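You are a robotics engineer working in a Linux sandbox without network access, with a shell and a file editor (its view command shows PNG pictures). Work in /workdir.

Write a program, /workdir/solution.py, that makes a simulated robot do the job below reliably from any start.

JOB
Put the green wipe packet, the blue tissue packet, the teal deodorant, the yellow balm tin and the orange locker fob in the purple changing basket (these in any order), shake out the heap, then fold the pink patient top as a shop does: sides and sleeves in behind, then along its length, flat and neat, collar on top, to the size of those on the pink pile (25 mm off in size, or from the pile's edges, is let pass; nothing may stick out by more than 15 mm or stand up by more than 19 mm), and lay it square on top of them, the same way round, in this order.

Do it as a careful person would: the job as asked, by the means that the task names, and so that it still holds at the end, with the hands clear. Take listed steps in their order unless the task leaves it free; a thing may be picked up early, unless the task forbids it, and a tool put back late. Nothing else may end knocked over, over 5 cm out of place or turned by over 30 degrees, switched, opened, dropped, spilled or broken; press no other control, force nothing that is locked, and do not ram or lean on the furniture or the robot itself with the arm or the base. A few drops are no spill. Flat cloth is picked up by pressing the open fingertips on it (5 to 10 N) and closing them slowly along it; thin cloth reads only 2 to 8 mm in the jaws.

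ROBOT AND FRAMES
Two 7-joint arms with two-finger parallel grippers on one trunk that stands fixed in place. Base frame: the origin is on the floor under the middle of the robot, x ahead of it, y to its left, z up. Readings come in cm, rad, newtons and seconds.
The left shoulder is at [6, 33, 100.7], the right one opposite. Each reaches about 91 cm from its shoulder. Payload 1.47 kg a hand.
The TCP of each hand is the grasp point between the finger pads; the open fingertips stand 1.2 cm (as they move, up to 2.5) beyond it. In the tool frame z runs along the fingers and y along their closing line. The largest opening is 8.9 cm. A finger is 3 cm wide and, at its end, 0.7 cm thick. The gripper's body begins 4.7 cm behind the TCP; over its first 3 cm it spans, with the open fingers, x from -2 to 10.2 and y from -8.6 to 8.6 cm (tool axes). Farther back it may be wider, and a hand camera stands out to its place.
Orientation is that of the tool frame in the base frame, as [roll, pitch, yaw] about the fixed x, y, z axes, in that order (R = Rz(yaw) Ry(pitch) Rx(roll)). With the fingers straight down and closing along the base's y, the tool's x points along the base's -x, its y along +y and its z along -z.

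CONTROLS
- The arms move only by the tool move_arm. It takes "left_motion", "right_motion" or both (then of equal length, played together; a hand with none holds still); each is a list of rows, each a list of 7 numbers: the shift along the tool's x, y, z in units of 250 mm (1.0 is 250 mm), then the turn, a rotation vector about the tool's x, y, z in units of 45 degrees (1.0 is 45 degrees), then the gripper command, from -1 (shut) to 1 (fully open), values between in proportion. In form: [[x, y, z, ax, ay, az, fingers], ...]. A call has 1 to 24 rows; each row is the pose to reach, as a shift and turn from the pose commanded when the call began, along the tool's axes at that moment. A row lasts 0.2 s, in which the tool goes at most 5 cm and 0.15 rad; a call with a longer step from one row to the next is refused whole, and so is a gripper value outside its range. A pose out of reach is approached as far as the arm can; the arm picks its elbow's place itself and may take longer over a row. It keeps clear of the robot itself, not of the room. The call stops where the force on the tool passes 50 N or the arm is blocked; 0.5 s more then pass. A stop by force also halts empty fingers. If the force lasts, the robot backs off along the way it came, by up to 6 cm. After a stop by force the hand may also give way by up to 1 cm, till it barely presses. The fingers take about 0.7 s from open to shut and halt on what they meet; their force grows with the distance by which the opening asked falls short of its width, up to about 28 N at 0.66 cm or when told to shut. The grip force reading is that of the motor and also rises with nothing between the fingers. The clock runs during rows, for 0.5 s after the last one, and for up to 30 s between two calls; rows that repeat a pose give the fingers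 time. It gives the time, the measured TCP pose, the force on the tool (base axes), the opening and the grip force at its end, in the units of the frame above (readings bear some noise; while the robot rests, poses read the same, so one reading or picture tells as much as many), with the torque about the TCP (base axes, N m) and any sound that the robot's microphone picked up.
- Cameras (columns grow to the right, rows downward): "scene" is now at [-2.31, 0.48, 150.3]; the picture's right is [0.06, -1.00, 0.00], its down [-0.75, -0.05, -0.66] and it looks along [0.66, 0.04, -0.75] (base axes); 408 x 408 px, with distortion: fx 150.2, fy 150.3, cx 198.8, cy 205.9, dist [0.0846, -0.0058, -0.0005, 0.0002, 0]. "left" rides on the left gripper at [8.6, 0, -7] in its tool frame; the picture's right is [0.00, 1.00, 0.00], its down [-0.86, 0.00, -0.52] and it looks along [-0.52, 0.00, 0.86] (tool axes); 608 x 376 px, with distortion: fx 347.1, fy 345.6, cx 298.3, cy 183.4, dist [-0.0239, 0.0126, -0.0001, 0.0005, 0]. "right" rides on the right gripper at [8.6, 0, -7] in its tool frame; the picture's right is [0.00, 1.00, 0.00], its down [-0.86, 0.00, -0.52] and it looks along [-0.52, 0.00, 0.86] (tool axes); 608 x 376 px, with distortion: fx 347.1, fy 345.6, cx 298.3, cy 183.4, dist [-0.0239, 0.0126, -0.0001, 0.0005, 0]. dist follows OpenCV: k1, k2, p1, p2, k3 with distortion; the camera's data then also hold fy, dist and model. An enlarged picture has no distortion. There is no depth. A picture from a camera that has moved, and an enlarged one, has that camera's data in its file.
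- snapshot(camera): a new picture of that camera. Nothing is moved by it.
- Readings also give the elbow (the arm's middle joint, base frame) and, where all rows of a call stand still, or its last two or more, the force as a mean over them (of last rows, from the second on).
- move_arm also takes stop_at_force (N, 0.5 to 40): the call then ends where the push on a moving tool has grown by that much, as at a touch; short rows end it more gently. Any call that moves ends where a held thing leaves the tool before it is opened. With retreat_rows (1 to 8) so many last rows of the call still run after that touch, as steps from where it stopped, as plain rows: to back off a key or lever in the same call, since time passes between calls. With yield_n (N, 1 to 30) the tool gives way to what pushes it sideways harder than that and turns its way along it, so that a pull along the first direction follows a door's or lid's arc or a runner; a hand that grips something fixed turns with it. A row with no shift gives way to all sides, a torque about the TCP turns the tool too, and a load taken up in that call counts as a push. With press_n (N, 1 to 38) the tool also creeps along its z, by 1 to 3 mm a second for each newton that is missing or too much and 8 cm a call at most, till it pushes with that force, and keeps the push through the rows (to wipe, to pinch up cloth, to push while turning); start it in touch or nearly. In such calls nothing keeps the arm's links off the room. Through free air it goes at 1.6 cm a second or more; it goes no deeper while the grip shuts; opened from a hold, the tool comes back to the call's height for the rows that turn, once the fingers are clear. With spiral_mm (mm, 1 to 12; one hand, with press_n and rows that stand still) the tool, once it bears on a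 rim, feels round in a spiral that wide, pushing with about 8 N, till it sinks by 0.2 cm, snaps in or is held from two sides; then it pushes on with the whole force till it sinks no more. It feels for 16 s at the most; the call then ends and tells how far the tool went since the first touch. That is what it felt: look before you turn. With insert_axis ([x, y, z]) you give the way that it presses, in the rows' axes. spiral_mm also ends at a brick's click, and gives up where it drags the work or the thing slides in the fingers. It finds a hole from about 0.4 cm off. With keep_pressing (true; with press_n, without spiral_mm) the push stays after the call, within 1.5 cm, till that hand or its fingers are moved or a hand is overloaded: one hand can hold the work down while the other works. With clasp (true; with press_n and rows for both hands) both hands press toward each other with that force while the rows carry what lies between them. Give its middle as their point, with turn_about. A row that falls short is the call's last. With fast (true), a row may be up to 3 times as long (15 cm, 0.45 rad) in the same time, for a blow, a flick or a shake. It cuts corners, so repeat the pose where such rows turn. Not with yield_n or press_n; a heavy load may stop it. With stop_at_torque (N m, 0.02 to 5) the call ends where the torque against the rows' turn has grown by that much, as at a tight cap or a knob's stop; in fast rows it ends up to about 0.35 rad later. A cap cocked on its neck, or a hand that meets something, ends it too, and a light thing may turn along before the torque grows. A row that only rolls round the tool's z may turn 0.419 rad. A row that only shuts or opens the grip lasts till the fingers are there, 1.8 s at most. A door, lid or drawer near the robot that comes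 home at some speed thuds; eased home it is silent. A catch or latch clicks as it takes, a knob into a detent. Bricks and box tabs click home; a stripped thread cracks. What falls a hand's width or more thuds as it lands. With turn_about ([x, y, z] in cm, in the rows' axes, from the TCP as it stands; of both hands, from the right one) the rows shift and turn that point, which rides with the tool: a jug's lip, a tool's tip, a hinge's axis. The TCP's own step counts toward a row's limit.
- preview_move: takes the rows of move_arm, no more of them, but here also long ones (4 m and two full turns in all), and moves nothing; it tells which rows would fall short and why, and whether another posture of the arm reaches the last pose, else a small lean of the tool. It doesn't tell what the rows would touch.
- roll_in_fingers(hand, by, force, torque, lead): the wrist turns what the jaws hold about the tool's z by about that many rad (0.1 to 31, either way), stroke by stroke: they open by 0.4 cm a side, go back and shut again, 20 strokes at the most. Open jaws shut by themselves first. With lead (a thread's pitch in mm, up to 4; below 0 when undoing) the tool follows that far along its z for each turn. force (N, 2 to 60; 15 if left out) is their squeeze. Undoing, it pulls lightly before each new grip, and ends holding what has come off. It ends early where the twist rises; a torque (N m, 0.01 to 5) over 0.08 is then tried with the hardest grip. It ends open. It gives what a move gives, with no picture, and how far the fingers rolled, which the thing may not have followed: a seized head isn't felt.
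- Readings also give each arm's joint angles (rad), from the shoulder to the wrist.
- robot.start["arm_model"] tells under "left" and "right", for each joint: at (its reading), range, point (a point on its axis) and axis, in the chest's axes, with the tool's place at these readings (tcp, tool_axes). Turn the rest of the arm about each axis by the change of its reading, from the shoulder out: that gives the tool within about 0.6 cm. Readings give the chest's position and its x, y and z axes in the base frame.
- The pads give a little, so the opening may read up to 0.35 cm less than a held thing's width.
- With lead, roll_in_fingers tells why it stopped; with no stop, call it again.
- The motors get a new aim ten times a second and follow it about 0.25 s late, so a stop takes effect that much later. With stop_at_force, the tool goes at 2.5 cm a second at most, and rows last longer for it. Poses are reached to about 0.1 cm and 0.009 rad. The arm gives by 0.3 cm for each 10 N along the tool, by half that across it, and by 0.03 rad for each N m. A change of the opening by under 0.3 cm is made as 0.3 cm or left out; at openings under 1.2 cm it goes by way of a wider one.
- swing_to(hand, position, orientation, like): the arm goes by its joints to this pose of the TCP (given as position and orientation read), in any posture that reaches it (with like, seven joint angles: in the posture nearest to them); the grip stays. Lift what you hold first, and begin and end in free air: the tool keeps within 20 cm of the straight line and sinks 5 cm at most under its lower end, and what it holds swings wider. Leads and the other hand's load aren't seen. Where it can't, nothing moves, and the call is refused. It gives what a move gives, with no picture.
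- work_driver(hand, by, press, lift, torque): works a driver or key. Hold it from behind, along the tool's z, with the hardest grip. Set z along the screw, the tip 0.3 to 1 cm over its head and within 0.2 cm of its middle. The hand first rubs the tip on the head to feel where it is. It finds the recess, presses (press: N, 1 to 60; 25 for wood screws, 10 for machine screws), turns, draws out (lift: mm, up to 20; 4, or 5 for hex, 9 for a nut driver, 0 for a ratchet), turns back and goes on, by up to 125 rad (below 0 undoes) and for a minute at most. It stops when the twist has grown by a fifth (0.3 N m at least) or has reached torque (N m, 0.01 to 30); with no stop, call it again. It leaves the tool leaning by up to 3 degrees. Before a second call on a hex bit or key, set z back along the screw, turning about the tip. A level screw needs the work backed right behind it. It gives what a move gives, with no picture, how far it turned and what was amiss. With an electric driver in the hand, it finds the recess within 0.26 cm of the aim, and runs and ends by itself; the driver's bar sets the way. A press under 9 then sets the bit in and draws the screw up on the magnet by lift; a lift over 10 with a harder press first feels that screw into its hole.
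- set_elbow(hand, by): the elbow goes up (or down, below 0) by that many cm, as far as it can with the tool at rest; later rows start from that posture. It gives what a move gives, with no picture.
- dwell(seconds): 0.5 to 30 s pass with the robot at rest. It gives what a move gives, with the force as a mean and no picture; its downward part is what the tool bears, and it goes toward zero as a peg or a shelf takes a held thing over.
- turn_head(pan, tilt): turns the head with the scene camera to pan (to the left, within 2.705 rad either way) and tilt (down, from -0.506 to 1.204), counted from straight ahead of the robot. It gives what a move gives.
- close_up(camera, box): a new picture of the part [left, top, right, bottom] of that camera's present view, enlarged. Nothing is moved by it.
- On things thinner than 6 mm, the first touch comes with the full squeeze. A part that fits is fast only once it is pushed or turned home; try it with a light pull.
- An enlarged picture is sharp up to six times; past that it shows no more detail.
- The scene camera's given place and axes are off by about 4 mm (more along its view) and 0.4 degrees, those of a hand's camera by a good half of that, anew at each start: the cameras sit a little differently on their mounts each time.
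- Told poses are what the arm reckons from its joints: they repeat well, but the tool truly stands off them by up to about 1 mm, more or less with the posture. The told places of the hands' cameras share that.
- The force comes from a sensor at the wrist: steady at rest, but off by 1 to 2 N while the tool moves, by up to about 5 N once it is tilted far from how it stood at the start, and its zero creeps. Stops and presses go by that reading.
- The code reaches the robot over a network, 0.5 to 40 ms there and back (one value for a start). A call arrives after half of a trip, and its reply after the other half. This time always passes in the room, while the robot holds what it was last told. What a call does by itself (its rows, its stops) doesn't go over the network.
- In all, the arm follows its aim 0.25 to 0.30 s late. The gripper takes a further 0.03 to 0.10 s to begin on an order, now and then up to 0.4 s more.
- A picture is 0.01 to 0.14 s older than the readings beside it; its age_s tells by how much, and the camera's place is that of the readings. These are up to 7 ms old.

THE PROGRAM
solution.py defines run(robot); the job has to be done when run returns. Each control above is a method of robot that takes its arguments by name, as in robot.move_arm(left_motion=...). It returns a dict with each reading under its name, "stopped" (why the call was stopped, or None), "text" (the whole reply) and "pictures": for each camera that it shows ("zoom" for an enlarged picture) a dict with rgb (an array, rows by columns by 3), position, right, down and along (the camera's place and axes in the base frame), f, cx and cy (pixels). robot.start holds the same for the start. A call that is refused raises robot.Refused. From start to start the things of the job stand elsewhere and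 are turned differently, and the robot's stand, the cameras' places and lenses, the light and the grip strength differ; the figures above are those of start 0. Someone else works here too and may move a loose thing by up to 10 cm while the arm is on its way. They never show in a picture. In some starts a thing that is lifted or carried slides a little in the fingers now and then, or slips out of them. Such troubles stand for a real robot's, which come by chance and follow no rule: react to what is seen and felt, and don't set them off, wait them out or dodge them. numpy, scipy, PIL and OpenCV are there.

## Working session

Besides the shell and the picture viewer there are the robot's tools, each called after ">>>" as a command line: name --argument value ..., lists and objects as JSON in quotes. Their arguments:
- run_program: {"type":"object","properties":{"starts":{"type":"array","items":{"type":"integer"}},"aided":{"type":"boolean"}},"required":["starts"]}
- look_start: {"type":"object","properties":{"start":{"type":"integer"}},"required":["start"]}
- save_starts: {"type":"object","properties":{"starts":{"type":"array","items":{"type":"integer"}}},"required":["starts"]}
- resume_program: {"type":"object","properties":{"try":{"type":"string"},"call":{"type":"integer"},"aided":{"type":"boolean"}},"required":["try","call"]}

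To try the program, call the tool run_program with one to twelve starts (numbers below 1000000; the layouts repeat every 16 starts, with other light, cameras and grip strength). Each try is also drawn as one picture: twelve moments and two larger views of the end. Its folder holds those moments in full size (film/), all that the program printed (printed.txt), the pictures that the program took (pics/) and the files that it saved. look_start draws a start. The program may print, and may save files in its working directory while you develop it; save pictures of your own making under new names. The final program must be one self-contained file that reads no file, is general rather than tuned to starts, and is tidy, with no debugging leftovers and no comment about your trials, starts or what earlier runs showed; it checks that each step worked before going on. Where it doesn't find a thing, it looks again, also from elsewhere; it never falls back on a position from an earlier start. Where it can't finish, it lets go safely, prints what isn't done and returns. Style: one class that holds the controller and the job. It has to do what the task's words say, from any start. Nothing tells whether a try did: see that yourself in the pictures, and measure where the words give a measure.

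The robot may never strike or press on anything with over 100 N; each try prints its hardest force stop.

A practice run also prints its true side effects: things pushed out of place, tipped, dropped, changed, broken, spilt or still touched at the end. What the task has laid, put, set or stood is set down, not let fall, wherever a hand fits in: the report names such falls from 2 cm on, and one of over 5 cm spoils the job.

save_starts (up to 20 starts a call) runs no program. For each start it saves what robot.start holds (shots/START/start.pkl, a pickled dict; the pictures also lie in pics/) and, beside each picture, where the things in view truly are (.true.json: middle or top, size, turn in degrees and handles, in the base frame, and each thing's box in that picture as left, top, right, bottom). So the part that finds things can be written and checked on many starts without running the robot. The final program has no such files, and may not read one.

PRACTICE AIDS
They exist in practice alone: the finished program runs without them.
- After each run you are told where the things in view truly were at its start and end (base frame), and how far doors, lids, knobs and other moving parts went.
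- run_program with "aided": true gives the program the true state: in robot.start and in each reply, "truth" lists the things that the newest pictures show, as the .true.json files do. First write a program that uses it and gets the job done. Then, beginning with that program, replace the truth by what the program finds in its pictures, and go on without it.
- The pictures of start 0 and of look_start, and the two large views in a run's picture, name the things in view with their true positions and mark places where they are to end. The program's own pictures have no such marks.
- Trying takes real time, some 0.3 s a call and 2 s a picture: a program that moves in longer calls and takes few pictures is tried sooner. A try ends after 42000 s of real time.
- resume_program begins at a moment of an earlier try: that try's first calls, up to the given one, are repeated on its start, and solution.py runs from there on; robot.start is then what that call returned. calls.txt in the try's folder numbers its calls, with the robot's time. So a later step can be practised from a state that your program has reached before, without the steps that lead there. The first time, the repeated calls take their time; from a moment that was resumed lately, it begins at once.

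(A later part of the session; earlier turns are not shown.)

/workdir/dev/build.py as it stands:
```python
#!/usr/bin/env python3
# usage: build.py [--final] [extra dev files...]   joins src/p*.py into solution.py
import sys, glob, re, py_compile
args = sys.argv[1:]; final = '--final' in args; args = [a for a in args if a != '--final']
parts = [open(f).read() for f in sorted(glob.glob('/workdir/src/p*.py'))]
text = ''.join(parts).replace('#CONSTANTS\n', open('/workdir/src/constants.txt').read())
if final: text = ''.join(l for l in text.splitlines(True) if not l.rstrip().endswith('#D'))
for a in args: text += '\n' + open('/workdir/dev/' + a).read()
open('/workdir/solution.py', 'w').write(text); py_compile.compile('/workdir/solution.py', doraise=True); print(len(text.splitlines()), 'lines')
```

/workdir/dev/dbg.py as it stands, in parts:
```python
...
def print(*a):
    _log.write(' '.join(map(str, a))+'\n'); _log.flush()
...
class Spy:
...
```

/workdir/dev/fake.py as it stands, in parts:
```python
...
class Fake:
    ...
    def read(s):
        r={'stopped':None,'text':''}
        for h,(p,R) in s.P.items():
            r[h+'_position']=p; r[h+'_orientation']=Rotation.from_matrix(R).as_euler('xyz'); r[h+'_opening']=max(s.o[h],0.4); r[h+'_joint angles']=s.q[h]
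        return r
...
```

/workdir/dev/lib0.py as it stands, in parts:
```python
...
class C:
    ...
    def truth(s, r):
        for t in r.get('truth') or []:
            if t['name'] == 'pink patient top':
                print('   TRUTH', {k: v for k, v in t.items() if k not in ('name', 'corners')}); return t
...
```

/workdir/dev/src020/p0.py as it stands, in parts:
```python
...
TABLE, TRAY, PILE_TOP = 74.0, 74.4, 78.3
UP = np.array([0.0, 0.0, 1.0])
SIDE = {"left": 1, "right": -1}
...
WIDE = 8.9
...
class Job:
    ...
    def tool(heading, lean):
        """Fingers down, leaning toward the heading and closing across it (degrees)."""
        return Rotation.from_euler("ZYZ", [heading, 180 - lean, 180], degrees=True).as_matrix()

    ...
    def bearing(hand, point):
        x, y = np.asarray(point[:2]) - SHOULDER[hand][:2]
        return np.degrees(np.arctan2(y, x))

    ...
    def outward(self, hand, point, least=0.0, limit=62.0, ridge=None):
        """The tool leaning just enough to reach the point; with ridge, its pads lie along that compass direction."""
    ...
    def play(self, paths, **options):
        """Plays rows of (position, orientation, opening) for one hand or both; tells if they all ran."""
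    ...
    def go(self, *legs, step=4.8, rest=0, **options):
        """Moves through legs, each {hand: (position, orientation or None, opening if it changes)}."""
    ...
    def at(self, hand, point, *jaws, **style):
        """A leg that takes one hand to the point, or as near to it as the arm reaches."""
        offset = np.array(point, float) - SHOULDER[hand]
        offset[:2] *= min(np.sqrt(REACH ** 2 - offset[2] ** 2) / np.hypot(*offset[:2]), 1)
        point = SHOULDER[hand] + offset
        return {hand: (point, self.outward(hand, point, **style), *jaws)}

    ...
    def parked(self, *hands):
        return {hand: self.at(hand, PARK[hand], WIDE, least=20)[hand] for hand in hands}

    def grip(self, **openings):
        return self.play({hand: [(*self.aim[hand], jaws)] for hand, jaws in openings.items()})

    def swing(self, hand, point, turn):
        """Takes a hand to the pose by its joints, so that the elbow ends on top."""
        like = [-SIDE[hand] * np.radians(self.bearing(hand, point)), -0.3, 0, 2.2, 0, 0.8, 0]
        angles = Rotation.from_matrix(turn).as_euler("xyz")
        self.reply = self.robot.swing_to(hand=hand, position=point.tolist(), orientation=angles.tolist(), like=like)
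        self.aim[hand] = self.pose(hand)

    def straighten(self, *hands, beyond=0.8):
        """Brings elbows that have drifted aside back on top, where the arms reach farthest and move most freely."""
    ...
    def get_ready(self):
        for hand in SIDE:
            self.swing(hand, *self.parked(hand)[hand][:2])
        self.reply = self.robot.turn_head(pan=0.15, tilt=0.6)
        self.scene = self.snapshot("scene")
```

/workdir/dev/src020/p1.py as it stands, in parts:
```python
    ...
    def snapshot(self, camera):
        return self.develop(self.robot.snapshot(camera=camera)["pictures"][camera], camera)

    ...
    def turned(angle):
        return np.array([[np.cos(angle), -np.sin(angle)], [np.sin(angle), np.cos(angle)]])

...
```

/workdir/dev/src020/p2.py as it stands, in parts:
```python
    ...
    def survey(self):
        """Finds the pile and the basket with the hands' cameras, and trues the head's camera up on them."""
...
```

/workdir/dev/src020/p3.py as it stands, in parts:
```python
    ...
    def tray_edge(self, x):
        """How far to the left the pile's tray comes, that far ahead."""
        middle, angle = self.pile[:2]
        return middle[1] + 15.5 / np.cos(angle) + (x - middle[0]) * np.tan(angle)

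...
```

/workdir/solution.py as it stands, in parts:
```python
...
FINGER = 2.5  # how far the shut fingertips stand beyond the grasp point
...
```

```bash
cd /workdir; cat > dev/g1.py <<'E'
def rows_for(j, hand, poses, jaws):
    origin, axes = j.aim[hand]
    return [[*axes.T @ (p - origin) / 25, *Rotation.from_matrix(axes.T @ R).as_rotvec() / (np.pi / 4), 2 * jaws / WIDE - 1] for p, R in poses]
def ppose(point, turn):
    p = point + 0.9 * UP - 2.3 * turn[:, 2] + 1.5 * np.clip(4 * turn[2, 0], -1, 1) * turn[:, 0]
    return [(p - 3 * turn[:, 2] + 4 * UP, turn), (p, turn), (p + 10 * UP, turn)]
def over(j, u, h, turns):
    c, a = j.pile[:2]; leg = {}
    for hand in SIDE:
        p = np.append(c + j.turned(a) @ (u - 18, -j.fold[hand]), PILE_TOP + h)
        leg[hand] = p - FINGER * turns[hand][:, 2], turns[hand]
    return leg
def run(robot):
    robot = Spy(robot); j = Job(robot); j.get_ready(); j.survey(); j.go(j.parked('left', 'right'))
    print({k: v for k, v in robot.truth.items() if 'tray' in k or 'folded' in k})
    crease = j.tray_edge(70) + 6
    j.go({**j.at('left', (48, crease + 16, 99), 6.0, least=20), **j.at('right', (52, crease - 25, 104), 6.0, least=10)})
    j.straighten('left', 'right', beyond=0.1)
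    for inset in (4, 6, 8):
        near, far = 54.5 + inset, 82 - inset
        base = j.lean('right', (far, crease, TABLE + 3), 5, 61.5)
        for ll, lr in ((base + 10, base), (base + 17, base), (base + 25, base), (base + 35, base), (base + 45, base)):
            L = ppose(np.array([near, crease, TABLE]), j.tool(0, ll)); R = ppose(np.array([far, crease, TABLE]), j.tool(0, lr))
            r = robot._r.preview_move(left_motion=rows_for(j, 'left', L, 7.5), right_motion=rows_for(j, 'right', R, 7.5))
            print(inset, round(ll), round(lr), r['text'].replace('\n', ' / ')[:250])
    j.grip(left=0, right=0)
    for half in (8,):
        j.fold = {'right': half, 'left': -half}; a = np.degrees(j.pile[1])
        for um, ll, lr in ((17, 68, 20), (17, 80, 30), (15, 62, 20), (17, 72, 5)):
            c = j.pile[0]
            turns = {}
            for hand, lean in (('left', ll), ('right', lr)):
                p = np.append(c + j.turned(j.pile[1]) @ (um - 18, -j.fold[hand]), PILE_TOP + 36)
                turns[hand] = j.outward(hand, p, lean, 99, ridge=a - 90)
            print('== swing', um, ll, lr)
            j.go(over(j, 4, 39, turns), rest=2)
            j.straighten(*SIDE, beyond=0.6)
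            j.go(*[over(j, u + um - 17, h, turns) for u, h in [(-2, 39), (-15, 39), (-14, 39), (-2, 39), (11, 37), (17, 37), (16, 26), (13, 16)]], step=14.8)
            j.go(over(j, 4, 39, turns))
            j.go(*[over(j, u + um - 17, h, turns) for u, h in [(-2, 39), (-15, 39), (-14, 39)]], step=14.8)
            j.go(*[over(j, u + um - 17, h, turns) for u, h in [(-2, 39), (11, 37)]], step=14.8)
            j.go(*[over(j, u + um - 17, h, turns) for u, h in [(17, 37), (16, 26), (13, 16)]], step=14.8)
            j.snapshot('scene')
            j.go(over(j, 1, 7, turns))
            j.snapshot('scene')
E
cat > /tmp/sed.sh <<'E'
sed 's/ TRUTH {[^}]*}//; s/ STATE.*//' "$@"
E
python3 dev/build.py dbg.py g1.py
```

```text
962 lines
```

>>> run_program --starts '[5]' --aided true

```text
start 5: the program ran to its end; ended at 89 s after 68 calls; force stops 0; side effects: none; picture: runs/021_start5/film.png
truly, at the start (base frame, cm): green wipe packet middle [55.2, 32.8, 75.4], turned 1.0 degrees; cubicle basket top [69.9, 50.6, 74.4], turned -100.0 degrees; blue tissue packet middle [55.3, 25.3, 75.5], turned 1.0 degrees; teal deodorant middle [55.5, 18.3, 77.5], turned -89.0 degrees; yellow balm tin middle [55.6, 11.9, 75.5], turned -89.0 degrees; orange locker fob middle [55.7, 5.5, 75.2], turned -89.0 degrees; pink patient top middle [80.2, 14.3, 78.4], its own corners (two of the hem, then the upper outer ends) [[70.8, 13.4, 74.4], [81.2, 16.1, 74.2], [72.1, 1.7, 75.2], [73.3, 20.2, 74.1]], the middle of its top edge [91.1, 11.1, 74.5], 12% lying open; toiletries tray middle [55.4, 19.3, 74.4], turned -89.0 degrees; purple changing basket middle [69.9, 50.6, 76.5], turned -100.0 degrees
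truly, at the end (base frame, cm): green wipe packet middle [55.2, 32.8, 75.4], turned 1.0 degrees; cubicle basket top [69.9, 50.6, 74.4], turned -100.0 degrees; blue tissue packet middle [55.3, 25.3, 75.5], turned 1.0 degrees; teal deodorant middle [55.5, 18.3, 77.5], turned -89.0 degrees; yellow balm tin middle [55.6, 11.9, 75.5], turned -89.0 degrees; pink patient top middle [80.2, 14.3, 78.4], its own corners (two of the hem, then the upper outer ends) [[70.8, 13.4, 74.4], [81.2, 16.1, 74.2], [72.1, 1.7, 75.2], [73.3, 20.2, 74.1]], the middle of its top edge [91.1, 11.1, 74.5], 12% lying open; folded pink top middle [75.0, -28.3, 77.3], turned -93.0 degrees; folded pink top middle [75.6, -28.8, 75.4], turned -96.0 degrees; linen tray middle [75.8, -28.7, 74.4], turned -95.0 degrees; toiletries tray middle [55.4, 19.3, 74.4], turned -89.0 degrees
```

```bash
cd /workdir; sh /tmp/sed.sh runs/021_start5/log.txt | cut -c1-420 | sed -n '15,100p'
```

```text
#12 18s move_arm t 18.9 late 0.8 | l [ 42.1  58.  108. ] F [-0.6 -0.3  0. ] o 8.88 j [-0.6 -0.4 -0.   2.2 -0.   1.   0. ] | r [ 42.  -51.9 108. ] F [-0.2  0.   0.1] o 8.88 j [-0.5 -0.5 -0.   2.3 -0.   1.   0. ] 
{'folded pink top': {'name': 'folded pink top', 'centre': [75.0, -28.3, 77.3], 'size': [28.6, 37.2, 2.0], 'yaw': -93.0, 'tilt': 0, 'foot_top_z': [76.4, 78.3]}, 'toiletries tray': {'name': 'toiletries tray', 'centre': [55.4, 19.3, 74.4], 'size': [36.0, 9.2, 0.8], 'yaw': -89.0, 'tilt': 0, 'foot_top_z': [74.0, 74.8]}}
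#13 22s move_arm t 22.4 late 0.8 | l [47.9  9.3 99. ] F [-0.1 -0.1 -0.1] o 6.01 j [ 0.  -0.2  0.5  2.3  0.2  0.7 -0.1] | r [ 52.  -31.8 104. ] F [ 0.   0.  -0.1] o 6.01 j [-0.2 -0.2  0.2  2.1  0.1  1.1 -0. ] 
#14 23s swing_to t 24.4 late 1.5 | l [48.1  9.2 99. ] F [-0.1 -0.1 -0.4] o 6.01 j [ 0.4 -0.2  0.1  2.3  0.   0.7 -0. ] 
#15 24s swing_to t 25.4 late 0.5 | r [ 52.  -31.8 104. ] F [ 0.   0.1 -0.1] o 6.01 j [-0.  -0.2  0.1  2.1  0.   1.1 -0. ] 
4 29 19 every row is in reach
4 36 19 every row is in reach
4 44 19 every row is in reach
4 54 19 every row is in reach
4 64 19 every row is in reach
6 24 14 every row is in reach
6 31 14 every row is in reach
6 39 14 every row is in reach
6 49 14 every row is in reach
6 59 14 every row is in reach
8 20 10 left hand would fall short: row 1, 2 (row 1: the arm would meet the other arm; short by 0.8 cm and 0.017 rad; another posture of the arm reaches the last pose)
8 27 10 every row is in reach
8 35 10 every row is in reach
8 45 10 every row is in reach
8 55 10 every row is in reach
#16 28s move_arm t 27.1 late 1.0 | l [48.   9.2 99. ] F [ 0.  -0.3  0. ] o 0.0 j [ 0.4 -0.2  0.1  2.3  0.   0.7 -0. ] | r [ 52.  -31.8 104. ] F [ 0.1  0.2 -0.1] o 0.0 j [-0.  -0.2  0.1  2.1  0.   1.1 -0. ] 
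== swing 17 68 20
#17 33s move_arm t 30.4 late -0.0 | l [ 59.8 -18.3 118.1] F [-0.2  0.  -0.5] o 0.0 j [ 0.5  0.3  0.3  1.6 -1.   0.1 -0.4] | r [ 59.6 -35.5 119.7] F [-0.1  0.3 -0.5] o 0.0 j [-0.1 -0.   0.1  1.5  0.   1.3  1.6] 
#18 38s move_arm t 33.8 late 1.3 | l [ 68.8 -18.9  95.2] F [-0.7 -0.1 -0.2] o 0.0 j [ 1.   1.  -0.6  1.4 -0.6 -0.4 -0.3] | r [ 68.7 -36.1  96.8] F [ 0.1  0.1 -0.3] o 0.0 j [-0.1  0.3  0.   1.8 -0.   0.7  1.6] 
#19 42s move_arm t 36.3 late 0.8 | l [ 59.8 -18.3 118.1] F [-0.5 -0.1 -0.4] o 0.0 j [ 0.7  0.3  0.   1.6 -0.8  0.1 -0.5] | r [ 59.7 -35.6 119.6] F [-0.1  0.4  0. ] o 0.0 j [-0.1 -0.   0.   1.5  0.   1.3  1.6] 
#20 44s move_arm t 37.5 late 0.1 | l [ 41.6 -17.2 118.3] F [-0.7 -0.1 -0.1] o 0.0 j [ 1.  -0.1 -0.1  2.  -1.3  0.3  0.1] | r [ 41.6 -34.4 119.7] F [-0.7  0.2 -0.3] o 0.0 j [-0.1 -0.6  0.   2.   0.   1.4  1.6] 
#21 47s move_arm t 39.5 late 1.1 | l [ 66.5 -19.1 116.4] F [-0.4  0.2 -0.2] o 0.0 j [ 0.5  0.5  0.2  1.4 -0.7  0.1 -0.7] | r [ 66.6 -36.1 118. ] F [ 0.   0.  -0.3] o 0.0 j [-0.1  0.2  0.1  1.3 -0.   1.3  1.6] 
#22 50s move_arm t 41.9 late 1.3 | l [ 68.8 -18.9  95.5] F [-0.4  0.1 -0.2] o 0.0 j [ 0.9  0.9 -0.4  1.4 -0.4 -0.4 -0.6] | r [ 68.8 -36.2  96.9] F [-0.2  0.2 -0.1] o 0.0 j [-0.1  0.3  0.   1.8 -0.   0.7  1.6] 
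#23 50s snapshot
#24 54s move_arm t 44.0 late 0.8 | l [ 56.8 -18.   86.1] F [0.2 0.  0.1] o 0.0 j [ 1.3  1.  -0.7  1.9 -0.  -0.7 -0.7] | r [ 56.8 -35.4  87.7] F [ 0.   0.3 -0.1] o 0.0 j [-0.1  0.1  0.   2.4 -0.   0.4  1.6] 
#25 54s snapshot
== swing 17 80 30
#26 58s move_arm t 47.2 late 0.9 | l [ 59.8 -18.2 117.6] F [-0.7  0.  -0.2] o 0.0 j [ 1.4  0.5 -0.8  1.7 -0.3 -0.4 -0.9] | r [ 59.3 -35.5 119.5] F [-0.4  0.1 -0.2] o 0.0 j [-0.1 -0.2  0.   1.8  0.   1.   1.6] 
#27 60s swing_to t 48.2 late 0.5 | l [ 59.8 -18.2 117.7] F [-0.6 -0.1 -0.2] o 0.0 j [ 1.4  0.5 -0.9  1.7 -0.4 -0.4 -0.7] 
#28 64s move_arm t 50.9 late 0.6 | l [ 69.  -18.7  95.4] F [-0.5 -0.1  0.6] o 0.0 j [ 1.1  1.1 -0.7  1.4 -0.1 -0.7 -0.8] | r [ 68.3 -36.1  97. ] F [-0.5  0.7  0.9] o 0.0 j [-0.1  0.2  0.1  2.  -0.   0.4  1.6] 
#29 67s move_arm t 52.8 late 0.2 | l [ 59.8 -18.1 117.8] F [-0.7  0.3 -0.4] o 0.0 j [ 1.4  0.5 -0.8  1.7 -0.3 -0.4 -0.9] | r [ 59.2 -35.5 119.5] F [-0.1  0.5  0.1] o 0.0 j [-0.1 -0.2  0.   1.8  0.   1.   1.6] 
#30 69s move_arm t 54.3 late 0.4 | l [ 41.9 -16.9 117.8] F [-0.1  0.3 -0.3] o 0.0 j [ 2.6  0.5 -1.7  2.3  0.2 -0.4 -1.1] | r [ 41.3 -34.4 119.5] F [-0.2  0.3 -0.1] o 0.0 j [-0.1 -0.8  0.   2.2  0.   1.2  1.6] 
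#31 71s move_arm t 55.5 late 0.3 | l [ 66.6 -18.8 116.1] F [-1.6 -1.2  0.6] o 0.0 j [ 1.   0.6 -0.5  1.5 -0.4 -0.3 -0.8] | r [ 66.2 -36.  117.8] F [-0.3  0.3  1.2] o 0.0 j [-0.1  0.1  0.1  1.6 -0.   1.   1.6] 
#32 74s move_arm t 57.4 late 0.8 | l [ 68.8 -18.7  94.9] F [-0.4 -0.3 -0.1] o 0.0 j [ 1.   1.1 -0.6  1.4 -0.1 -0.7 -0.9] | r [ 68.2 -36.2  96.5] F [-0.2  0.3  0. ] o 0.0 j [-0.1  0.2  0.1  2.  -0.   0.4  1.6] 
#33 74s snapshot
#34 77s move_arm t 59.5 late 0.8 | l [ 56.8 -18.1  85.8] F [-0.8 -0.3 -0.1] o 0.0 j [ 1.3  1.1 -0.6  1.8  0.3 -1.  -1. ] | r [ 56.3 -35.3  87.5] F [-0.2  0.3 -0.1] o 0.0 j [-0.1  0.   0.1  2.5 -0.   0.   1.6] 
#35 78s snapshot
== swing 15 62 20
#36 81s move_arm t 61.9 late 0.1 | l [ 59.9 -18.3 118.5] F [ 0.  -0.2  0.3] o 0.0 j [ 1.   0.3 -0.3  1.6 -0.1  0.2 -1.1] | r [ 59.7 -35.6 119.7] F [-0.2  0.  -0.1] o 0.0 j [-0.1 -0.   0.1  1.5  0.   1.3  1.6] 
#37 85s move_arm t 64.6 late 0.6 | l [ 67.2 -18.7  96.2] F [0.1 0.4 1.6] o 0.0 j [ 0.8  0.8 -0.1  1.5  0.  -0.3 -1.2] | r [ 66.8 -36.   97.2] F [-0.3  0.4  1.4] o 0.0 j [-0.1  0.2  0.1  1.9 -0.   0.7  1.6] 
#38 88s move_arm t 66.5 late 0.2 | l [ 60.  -18.3 118.5] F [ 0.1 -0.1 -0.2] o 0.0 j [ 1.1  0.3 -0.4  1.6  0.   0.2 -1.2] | r [ 59.7 -35.6 119.7] F [-0.6  0.2  0.5] o 0.0 j [-0.1 -0.   0.1  1.5  0.   1.3  1.6] 
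#39 90s move_arm t 68.1 late 0.5 | l [ 40.1 -17.  118.5] F [-0.2  0.1 -0.6] o 0.0 j [ 1.7 -0.2 -0.7  2.  -1.2  0.4 -0.1] | r [ 39.7 -34.3 119.7] F [0.  0.3 0.3] o 0.0 j [-0.1 -0.7  0.   2.1  0.   1.4  1.6] 
#40 92s move_arm t 69.4 late 0.4 | l [ 64.8 -18.7 116.8] F [-0.9 -0.2  0.6] o 0.0 j [ 0.9  0.5 -0.2  1.4  0.1  0.2 -1.2] | r [ 64.7 -35.9 118. ] F [-0.8  0.4  1.7] o 0.0 j [-0.1  0.1  0.1  1.4 -0.   1.3  1.6] 
#41 95s move_arm t 71.4 late 0.9 | l [ 67.  -18.8  95.8] F [-0.2  0.1 -0.4] o 0.0 j [ 0.8  0.8 -0.1  1.5  0.1 -0.3 -1.3] | r [ 66.7 -36.   96.8] F [-0.2  0.4 -0.1] o 0.0 j [-0.1  0.2  0.1  1.9 -0.   0.7  1.6] 
#42 96s snapshot
#43 99s move_arm t 73.3 late 0.8 | l [ 57.  -18.2  86.5] F [-0.1  0.  -0.4] o 0.0 j [ 0.9  0.8 -0.1  1.9  0.3 -0.6 -1.4] | r [ 56.8 -35.3  87.7] F [-0.1  0.2 -0.2] o 0.0 j [-0.1  0.1  0.1  2.4 -0.   0.3  1.6] 
#44 99s snapshot
== swing 17 72 5
#45 103s move_arm t 76.5 late 0.9 | l [ 59.7 -18.3 118.1] F [-0.6 -0.2  0. ] o 0.0 j [ 1.3  0.4 -0.5  1.7  0.4 -0.1 -1.5] | r [ 60.3 -35.6 119.8] F [-0.2  0.2  0. ] o 0.0 j [-0.1  0.3  0.1  1.  -0.   1.8  1.6] 
#46 108s move_arm t 79.3 late 0.7 | l [ 66.8 -18.7 116. ] F [ 0.3  0.2 -0.1] o 0.0 j [ 0.9  0.6 -0.2  1.4  0.3 -0.1 -1.5] | r [ 65.7 -36.  117.9] F [-0.2  0.  -0.9] o 0.0 j [-0.1  0.7  0.   0.5 -0.   1.9  1.6] right hand out of reach, approached as far as the arm can: row 5 (row 5: the arm is stretched; short by 1.7 cm and 0.0 rad)
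#47 110s move_arm t 80.5 late 0.3 | l [ 59.7 -18.3 118.1] F [-0.9  0.2 -0.1] o 0.0 j [ 1.2  0.4 -0.5  1.7  0.3 -0.1 -1.5] | r [ 60.3 -35.7 119.9] F [0.  0.4 0. ] o 0.0 j [-0.1  0.3  0.1  1.  -0.   1.7  1.6] 
#48 112s move_arm t 82.1 late 0.5 | l [ 41.9 -16.9 118.1] F [0.  0.6 0.1] o 0.0 j [ 2.7  0.5 -1.7  2.2  0.5 -0.1 -1.4] | r [ 42.4 -34.3 119.8] F [ 0.1  0.1 -0.4] o 0.0 j [-0.1 -0.4  0.1  1.8  0.   1.7  1.6] 
#49 115s move_arm t 84.0 late 1.0 | l [ 66.7 -18.9 116.3] F [-1.3 -0.5  0.5] o 0.0 j [ 0.9  0.5 -0.2  1.4  0.2 -0.1 -1.5] | r [ 65.8 -36.1 118.2] F [-0.5  0.3  0. ] o 0.0 j [-0.1  0.7  0.1  0.4 -0.1  1.9  1.6] right hand out of reach, approached as far as the arm can: row 2 (row 2: the arm is stretched; short by 1.5 cm and 0.0 rad)
#50 117s move_arm t 85.5 late 0.4 | l [ 72.7 -19.3 116.2] F [-0.6 -0.1 -0.4] o 0.0 j [ 0.7  0.8 -0.1  1.1  0.2  0.  -1.5] | r [ 65.8 -36.1 118.1] F [-0.1  0.  -0.1] o 0.0 j [-0.1  0.7  0.1  0.4 -0.1  1.9  1.6] right hand out of reach, approached as far as the arm can: row 1 (row 1: the arm is stretched; short by 7.5 cm and 0.0 rad)
#51 117s snapshot
#52 122s move_arm t 88.7 late 1.1 | l [ 56.9 -17.9  85.9] F [-0.8 -0.3 -0.5] o 0.0 j [ 0.8  0.9  0.1  1.8  0.3 -0.9 -1.5] | r [ 57.3 -35.4  87.8] F [ 0.1  0.3 -0.4] o 0.0 j [-0.1  0.2  0.1  2.1 -0.   0.8  1.6] 
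#53 122s snapshot
```

```bash
cd /workdir; cat > dev/g1.py <<'E'
def over(j, u, h, pol):
    c, a = j.pile[:2]; leg = {}
    for hand in SIDE:
        p = np.append(c + j.turned(a) @ (u - 18, -j.fold[hand]), PILE_TOP + h)
        turn = pol[hand] if isinstance(pol[hand], np.ndarray) else j.outward(hand, p - FINGER * j.outward(hand, p, *pol[hand])[:, 2], *pol[hand], ridge=np.degrees(a) - 90)
        leg[hand] = p - FINGER * turn[:, 2], turn
    return leg
def run(robot):
    robot = Spy(robot); j = Job(robot); j.get_ready(); j.pile = np.array([75.2, -28.55]), -0.067
    j.grip(left=0, right=0)
    j.fold = {'right': 8, 'left': -8}; a = np.degrees(j.pile[1])
    for um, pl, pr, const in ((17, (35, 63), (22, 63), 0), (17, (10, 63), (22, 63), 0), (17, (45, 63), (22, 63), 0), (17, (10, 63), (22, 63), 1), (17, (10, 65), (22, 63), 1), (15, (10, 63), (22, 63), 1), (15, (35, 63), (22, 63), 0)):
        pol = {'left': pl, 'right': pr}
        if const: pol = {h: v[1] for h, v in over(j, um, 37, pol).items()}
        print('== swing', um, pl, pr, const, [round(float(np.degrees(np.arccos(-v[1][2, 2])))) for v in over(j, um, 37, pol).values()])
        j.go(over(j, um - 13, 39, pol), rest=2)
        for h in SIDE: j.swing(h, *j.aim[h])
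        rows = [over(j, u + um - 17, h, pol) for u, h in [(-2, 39), (-15, 39), (-14, 39), (-2, 39), (11, 37), (17, 37), (16, 26), (13, 16)]]
        for n in (3, 5, 6, 8):
            j.go(*rows[:n], step=14.8, rest=4)
            j.go(over(j, um - 13, 39, pol))
            for h in SIDE:
                if abs(j.reply[h + '_joint angles'][2]) > 0.4: j.swing(h, *j.aim[h])
E
python3 dev/build.py dbg.py g1.py
```

```text
940 lines
```

>>> run_program --starts '[5]'

```text
start 5: the program ran to its end; ended at 222 s after 114 calls; force stops 0; side effects: none; picture: runs/022_start5/film.png
truly, at the start (base frame, cm): green wipe packet middle [55.2, 32.8, 75.4], turned 1.0 degrees; cubicle basket top [69.9, 50.6, 74.4], turned -100.0 degrees; blue tissue packet middle [55.3, 25.3, 75.5], turned 1.0 degrees; teal deodorant middle [55.5, 18.3, 77.5], turned -89.0 degrees; yellow balm tin middle [55.6, 11.9, 75.5], turned -89.0 degrees; orange locker fob middle [55.7, 5.5, 75.2], turned -89.0 degrees; pink patient top middle [80.2, 14.3, 78.4], its own corners (two of the hem, then the upper outer ends) [[70.8, 13.4, 74.4], [81.2, 16.1, 74.2], [72.1, 1.7, 75.2], [73.3, 20.2, 74.1]], the middle of its top edge [91.1, 11.1, 74.5], 12% lying open; toiletries tray middle [55.4, 19.3, 74.4], turned -89.0 degrees; purple changing basket middle [69.9, 50.6, 76.5], turned -100.0 degrees
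truly, at the end (base frame, cm): green wipe packet middle [55.2, 32.8, 75.4], turned 1.0 degrees; cubicle basket top [69.9, 50.6, 74.4], turned -100.0 degrees; blue tissue packet middle [55.3, 25.3, 75.5], turned 1.0 degrees; teal deodorant middle [55.5, 18.3, 77.5], turned -89.0 degrees; yellow balm tin middle [55.6, 11.9, 75.5], turned -89.0 degrees; orange locker fob middle [55.7, 5.5, 75.2], turned -89.0 degrees; pink patient top middle [80.2, 14.3, 78.4], its own corners (two of the hem, then the upper outer ends) [[70.8, 13.4, 74.4], [81.2, 16.1, 74.2], [72.1, 1.7, 75.2], [73.3, 20.2, 74.1]], the middle of its top edge [91.1, 11.1, 74.5], 12% lying open
```

```bash
cd /workdir; sh /tmp/sed.sh runs/022_start5/log.txt | grep -v swing_to | grep -v '\[ 59\.. .*117\|\[ 5[789]\.. .*11[89]' | sed 's/ F \[[^]]*\] o [0-9.]*//g' | cut -c1-300
```

```text
#3 8s turn_head t 8.5 late 0.7 
#4 8s snapshot
#5 10s move_arm t 10.2 late 1.0 | l [ 42.  58. 108.] j [-0.6 -0.4 -0.   2.2  0.   1.  -0. ] | r [ 42. -52. 108.] j [-0.5 -0.5 -0.   2.3 -0.   1.   0. ] 
== swing 17 (35, 63) (22, 63) 0 [61, 22]
#9 23s move_arm t 19.5 late -0.0 | l [ 43.  -17.2 119.3] j [ 0.8  0.1  0.1  1.6 -0.   0.9 -0.8] | r [ 41.8 -34.3 119.7] j [-1.  -0.8  0.5  2.   0.5  1.5  1.1] 
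#12 32s move_arm t 26.2 late 1.5 | l [ 67.4 -18.9 116.9] j [ 0.7  0.7  0.   0.9 -0.   0.7 -1.1] | r [ 66.8 -36.  117.7] j [-0.9  0.4  1.2  1.3 -0.4  1.3  1.8] 
#15 41s move_arm t 32.7 late 0.8 | l [ 73.1 -19.1 116.5] j [ 0.6  0.8  0.1  0.8 -0.1  0.4 -1.2] | r [ 72.8 -36.4 117.6] j [-0.6  0.6  1.   0.9 -0.6  1.5  1.8] 
#18 51s move_arm t 40.3 late 1.0 | l [ 69.8 -19.4  96.3] j [ 0.7  1.   0.   0.9 -0.   0.7 -1. ] | r [ 68.8 -36.2  96.6] j [-1.   0.5  1.1  1.8 -0.7  0.8  2. ] 
== swing 17 (10, 63) (22, 63) 0 [61, 22]
#24 65s move_arm t 49.6 late -0.0 | l [ 43.4 -18.  119.8] j [ 0.9  0.4  0.1  0.9 -0.   1.5 -0.7] | r [ 41.8 -34.4 119.5] j [-1.  -0.8  0.5  2.   0.5  1.5  1.1] 
#27 75s move_arm t 56.5 late 1.4 | l [ 67.4 -18.9 116.9] j [ 0.7  0.7  0.1  0.9 -0.1  0.7 -1.1] | r [ 66.8 -36.  117.6] j [-0.9  0.4  1.2  1.3 -0.4  1.3  1.8] 
#30 84s move_arm t 62.9 late 1.4 | l [ 73.  -19.2 116.5] j [ 0.6  0.8  0.1  0.8 -0.1  0.4 -1.2] | r [ 72.8 -36.2 117.7] j [-0.6  0.6  1.   0.9 -0.6  1.4  1.8] 
#33 97s move_arm t 71.1 late 1.7 | l [ 69.5 -19.4  96.3] j [ 0.7  1.   0.   0.9 -0.1  0.7 -1. ] | r [ 68.6 -36.2  96.7] j [-1.   0.5  1.1  1.8 -0.7  0.8  2. ] 
== swing 17 (45, 63) (22, 63) 0 [61, 22]
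#39 109s move_arm t 79.0 late 0.0 | l [ 42.8 -17.  119. ] j [ 0.8 -0.   0.2  1.8  0.   0.6 -0.9] | r [ 41.8 -34.4 119.6] j [-1.  -0.8  0.5  2.   0.5  1.5  1.1] 
#42 118s move_arm t 85.5 late 1.3 | l [ 67.4 -18.9 117. ] j [ 0.7  0.7  0.1  0.9 -0.1  0.7 -1.1] | r [ 66.7 -36.  117.6] j [-0.9  0.4  1.2  1.3 -0.4  1.3  1.8] 
#45 127s move_arm t 92.0 late 0.7 | l [ 73.1 -19.1 116.6] j [ 0.6  0.8  0.1  0.8 -0.1  0.4 -1.2] | r [ 72.8 -36.5 117.7] j [-0.6  0.6  1.   0.9 -0.6  1.5  1.8] 
#48 135s move_arm t 98.0 late 0.9 | l [ 69.5 -19.2  96.1] j [ 0.7  0.8  0.   1.2 -0.1  0.3 -1.1] | r [ 68.7 -36.1  96.6] j [-1.   0.5  1.1  1.8 -0.7  0.8  2. ] 
== swing 17 (10, 63) (22, 63) 1 [61, 22]
#54 148s move_arm t 107.2 late 0.0 | l [ 42.1 -17.1 118.5] j [ 0.6 -0.1  0.4  2.  -0.8  0.3 -0.3] | r [ 41.8 -34.4 119.6] j [-1.  -0.8  0.5  2.   0.5  1.5  1.1] 
#57 157s move_arm t 113.8 late 1.3 | l [ 67.  -18.8 116.5] j [ 0.4  0.6  0.4  1.2 -0.6  0.3 -0.8] | r [ 66.7 -36.  117.5] j [-0.9  0.4  1.2  1.3 -0.4  1.3  1.8] 
#60 166s move_arm t 120.6 late 1.6 | l [ 73.  -19.2 116.5] j [ 0.5  0.9  0.4  0.8 -0.5  0.5 -1. ] | r [ 72.7 -36.4 117.7] j [-0.6  0.6  1.   0.9 -0.6  1.4  1.8] 
#63 178s move_arm t 128.8 late 1.7 | l [ 69.  -19.   95.6] j [ 0.7  0.8 -0.2  1.4 -0.7 -0.2 -0.5] | r [ 68.6 -36.1  96.5] j [-1.   0.5  1.1  1.8 -0.7  0.8  2. ] 
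== swing 17 (10, 65) (22, 63) 1 [55, 22]
#69 190s move_arm t 136.9 late 0.0 | l [ 42.1 -17.1 118.7] j [ 0.6 -0.1  0.4  1.9 -0.6  0.4 -0.4] | r [ 41.8 -34.3 119.6] j [-1.  -0.8  0.5  2.   0.5  1.5  1.1] 
#72 199s move_arm t 143.4 late 1.3 | l [ 67.2 -18.8 116.7] j [ 0.5  0.6  0.3  1.1 -0.4  0.5 -0.9] | r [ 66.8 -36.  117.7] j [-0.9  0.4  1.1  1.3 -0.4  1.3  1.8] 
#75 209s move_arm t 150.6 late 1.4 | l [ 73.  -19.1 116.6] j [ 0.6  1.   0.   0.5 -0.1  0.7 -1.2] | r [ 72.7 -36.5 117.7] j [-0.6  0.6  1.   0.9 -0.6  1.4  1.8] 
#78 222s move_arm t 159.4 late 2.2 | l [ 69.2 -18.9  95.7] j [ 0.7  0.8 -0.1  1.4 -0.  -0.  -1.1] | r [ 68.7 -36.   96.6] j [-1.   0.5  1.1  1.8 -0.7  0.8  2. ] 
== swing 15 (10, 63) (22, 63) 1 [56, 22]
#84 234s move_arm t 168.4 late 0.0 | l [ 40.2 -17.1 118.7] j [ 0.4 -0.2  0.6  2.  -0.5  0.4 -0.5] | r [ 39.7 -34.3 119.6] j [-1.  -0.9  0.5  2.1  0.5  1.5  1.1] 
#88 245s move_arm t 176.6 late 1.6 | l [ 65.2 -18.8 116.5] j [ 0.4  0.6  0.5  1.2 -0.6  0.5 -0.8] | r [ 64.8 -35.8 117.7] j [-1.1  0.3  1.2  1.4 -0.3  1.2  1.8] 
#92 253s move_arm t 182.2 late 0.7 | l [ 71.2 -19.1 116.7] j [ 0.4  0.8  0.5  0.8 -0.6  0.6 -1. ] | r [ 70.8 -36.3 117.7] j [-0.7  0.5  1.   1.1 -0.5  1.4  1.8] 
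#96 264s move_arm t 190.2 late 0.9 | l [ 67.1 -18.7  95.7] j [ 0.6  0.8  0.1  1.4 -0.9 -0.  -0.4] | r [ 66.6 -36.   96.5] j [-1.   0.4  1.1  1.9 -0.6  0.7  2. ] 
== swing 15 (35, 63) (22, 63) 0 [56, 22]
#103 280s move_arm t 201.7 late 0.1 | l [ 41.  -17.1 119.3] j [ 0.9  0.   0.1  1.6 -0.   0.9 -0.8] | r [ 39.9 -34.3 119.6] j [-1.  -0.9  0.5  2.1  0.6  1.5  1.1] 
#106 288s move_arm t 206.8 late 0.8 | l [ 65.3 -18.9 117. ] j [ 0.7  0.6  0.1  0.9 -0.1  0.8 -1.1] | r [ 64.7 -35.9 117.7] j [-1.1  0.3  1.2  1.4 -0.3  1.2  1.8] 
#109 295s move_arm t 212.0 late 0.9 | l [ 71.1 -19.1 116.7] j [ 0.6  0.8  0.1  0.9 -0.1  0.5 -1.2] | r [ 70.8 -36.2 117.7] j [-0.7  0.6  1.1  1.1 -0.6  1.4  1.8] 
#112 304s move_arm t 217.8 late 0.9 | l [ 67.7 -19.2  96.3] j [ 0.7  0.8  0.   1.1 -0.   0.6 -1. ] | r [ 66.8 -36.   96.6] j [-1.1  0.4  1.1  1.9 -0.6  0.7  2. ] 
```

```bash
cd /workdir; python3 - <<'E'
s=open('src/p0.py').read()
old="""        like = [-SIDE[hand] * np.radians(self.bearing(hand, point)), -0.3, 0, 2.2, 0, 0.8, 0]
"""
new="""        bearing = self.bearing(hand, point)
        roll = Rotation.from_matrix(self.tool(bearing, np.degrees(np.arccos(-turn[2, 2]))).T @ turn).as_rotvec()[2]
        like = [-SIDE[hand] * np.radians(bearing), -0.3, 0, 2.2, 0, 0.8, roll]
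"""
assert old in s; open('src/p0.py','w').write(s.replace(old,new))
E
cat > dev/g1.py <<'E'
def over(j, u, h, pol):
    c, a = j.pile[:2]; leg = {}
    for hand in pol:
        p = np.append(c + j.turned(a) @ (u - 18, -j.fold[hand]), PILE_TOP + h)
        turn = pol[hand] if isinstance(pol[hand], np.ndarray) else j.outward(hand, p - FINGER * j.outward(hand, p, *pol[hand])[:, 2], *pol[hand], ridge=np.degrees(a) - 90)
        leg[hand] = p - FINGER * turn[:, 2], turn
    return leg
np.set_printoptions(precision=2)
def run(robot):
    robot = Spy(robot); j = Job(robot); j.get_ready(); j.pile = np.array([75.2, -28.55]), -0.067
    j.grip(left=0, right=0)
    j.fold = {'right': 8, 'left': -8}; a = np.degrees(j.pile[1])
    for pol in ({'right': (22, 63)}, {'left': (35, 63)}):
        hand = list(pol)[0]
        for us in ([-14, -2], [-2, 11], [-14, -2, 11], [-14, -5, 4, 13], [-14, -7, 0, 7, 14], [-8, 4, 15], [-2, -15]):
            j.go(over(j, us[0], 38, pol), rest=1)
            if abs(j.reply[hand + '_joint angles'][2]) > 0.2: j.swing(hand, *j.aim[hand])
            q = np.array(j.reply[hand + '_joint angles']); t = j.reply['time']
            legs = [over(j, u, 38, pol) for u in us[1:]]
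            j.play({hand: [(*leg[hand], 0) for leg in legs + legs[-1:] * 4]}, fast=True)
            print('T', hand, us, round(j.reply['time'] - t - 0.5 - 0.2 * (len(legs) + 4), 2), np.array(j.reply[hand + '_joint angles']) - q)
        j.go(j.parked(hand)); j.grip(**{hand: 0})
E
python3 dev/build.py dbg.py g1.py
```

```text
941 lines
```

>>> run_program --starts '[5]'

```text
start 5: the program ran to its end; ended at 82 s after 45 calls; force stops 0; side effects: none; picture: runs/023_start5/film.png
truly, at the start (base frame, cm): green wipe packet middle [55.2, 32.8, 75.4], turned 1.0 degrees; cubicle basket top [69.9, 50.6, 74.4], turned -100.0 degrees; blue tissue packet middle [55.3, 25.3, 75.5], turned 1.0 degrees; teal deodorant middle [55.5, 18.3, 77.5], turned -89.0 degrees; yellow balm tin middle [55.6, 11.9, 75.5], turned -89.0 degrees; orange locker fob middle [55.7, 5.5, 75.2], turned -89.0 degrees; pink patient top middle [80.2, 14.3, 78.4], its own corners (two of the hem, then the upper outer ends) [[70.8, 13.4, 74.4], [81.2, 16.1, 74.2], [72.1, 1.7, 75.2], [73.3, 20.2, 74.1]], the middle of its top edge [91.1, 11.1, 74.5], 12% lying open; toiletries tray middle [55.4, 19.3, 74.4], turned -89.0 degrees; purple changing basket middle [69.9, 50.6, 76.5], turned -100.0 degrees
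truly, at the end (base frame, cm): green wipe packet middle [55.2, 32.8, 75.4], turned 1.0 degrees; cubicle basket top [69.9, 50.6, 74.4], turned -100.0 degrees; blue tissue packet middle [55.3, 25.3, 75.5], turned 1.0 degrees; teal deodorant middle [55.5, 18.3, 77.5], turned -89.0 degrees; yellow balm tin middle [55.6, 11.9, 75.5], turned -89.0 degrees; orange locker fob middle [55.7, 5.5, 75.2], turned -89.0 degrees; pink patient top middle [80.2, 14.3, 78.4], its own corners (two of the hem, then the upper outer ends) [[70.8, 13.4, 74.4], [81.2, 16.1, 74.2], [72.1, 1.7, 75.2], [73.3, 20.2, 74.1]], the middle of its top edge [91.1, 11.1, 74.5], 12% lying open; purple changing basket middle [69.9, 50.6, 76.5], turned -100.0 degrees
```

```bash
cd /workdir; grep '^T' runs/023_start5/log.txt
```

```text
T right [-14, -2] 0.1 [-0.02  0.39  0.01 -0.29  0.   -0.1  -0.  ]
T right [-2, 11] 0.1 [ 0.    0.46  0.01 -0.52 -0.01  0.06  0.  ]
T right [-14, -2, 11] 0.1 [-0.01  0.85  0.03 -0.82 -0.03 -0.03  0.01]
T right [-14, -5, 4, 13] 0.1 [-0.01  0.94  0.01 -0.93 -0.02 -0.01  0.  ]
T right [-14, -7, 0, 7, 14] 0.1 [-0.01  0.99  0.02 -1.   -0.04  0.02  0.01]
T right [-8, 4, 15] 0.2 [ 0.01  0.85  0.02 -0.95 -0.04  0.1   0.02]
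T right [-2, -15] 0.1 [ 0.03 -0.42 -0.03  0.31 -0.    0.11  0.01]
T left [-14, -2] 0.1 [ 0.38  0.38 -0.26 -0.46 -0.34  0.18 -0.01]
T left [-2, 11] 0.0 [ 0.16  0.21 -0.17 -0.29 -0.16 -0.24 -0.22]
T left [-14, -2, 11] 0.0 [ 0.5   0.62 -0.39 -0.74 -0.51 -0.06 -0.19]
T left [-14, -5, 4, 13] -0.0 [ 0.52  0.65 -0.43 -0.76 -0.57 -0.14 -0.21]
T left [-14, -7, 0, 7, 14] -0.0 [ 0.54  0.67 -0.46 -0.78 -0.56 -0.19 -0.24]
T left [-8, 4, 15] 0.1 [ 0.36  0.46 -0.35 -0.6  -0.34 -0.32 -0.32]
T left [-2, -15] 0.1 [-0.49 -0.23  0.42  0.5   0.17 -0.16  0.18]
```

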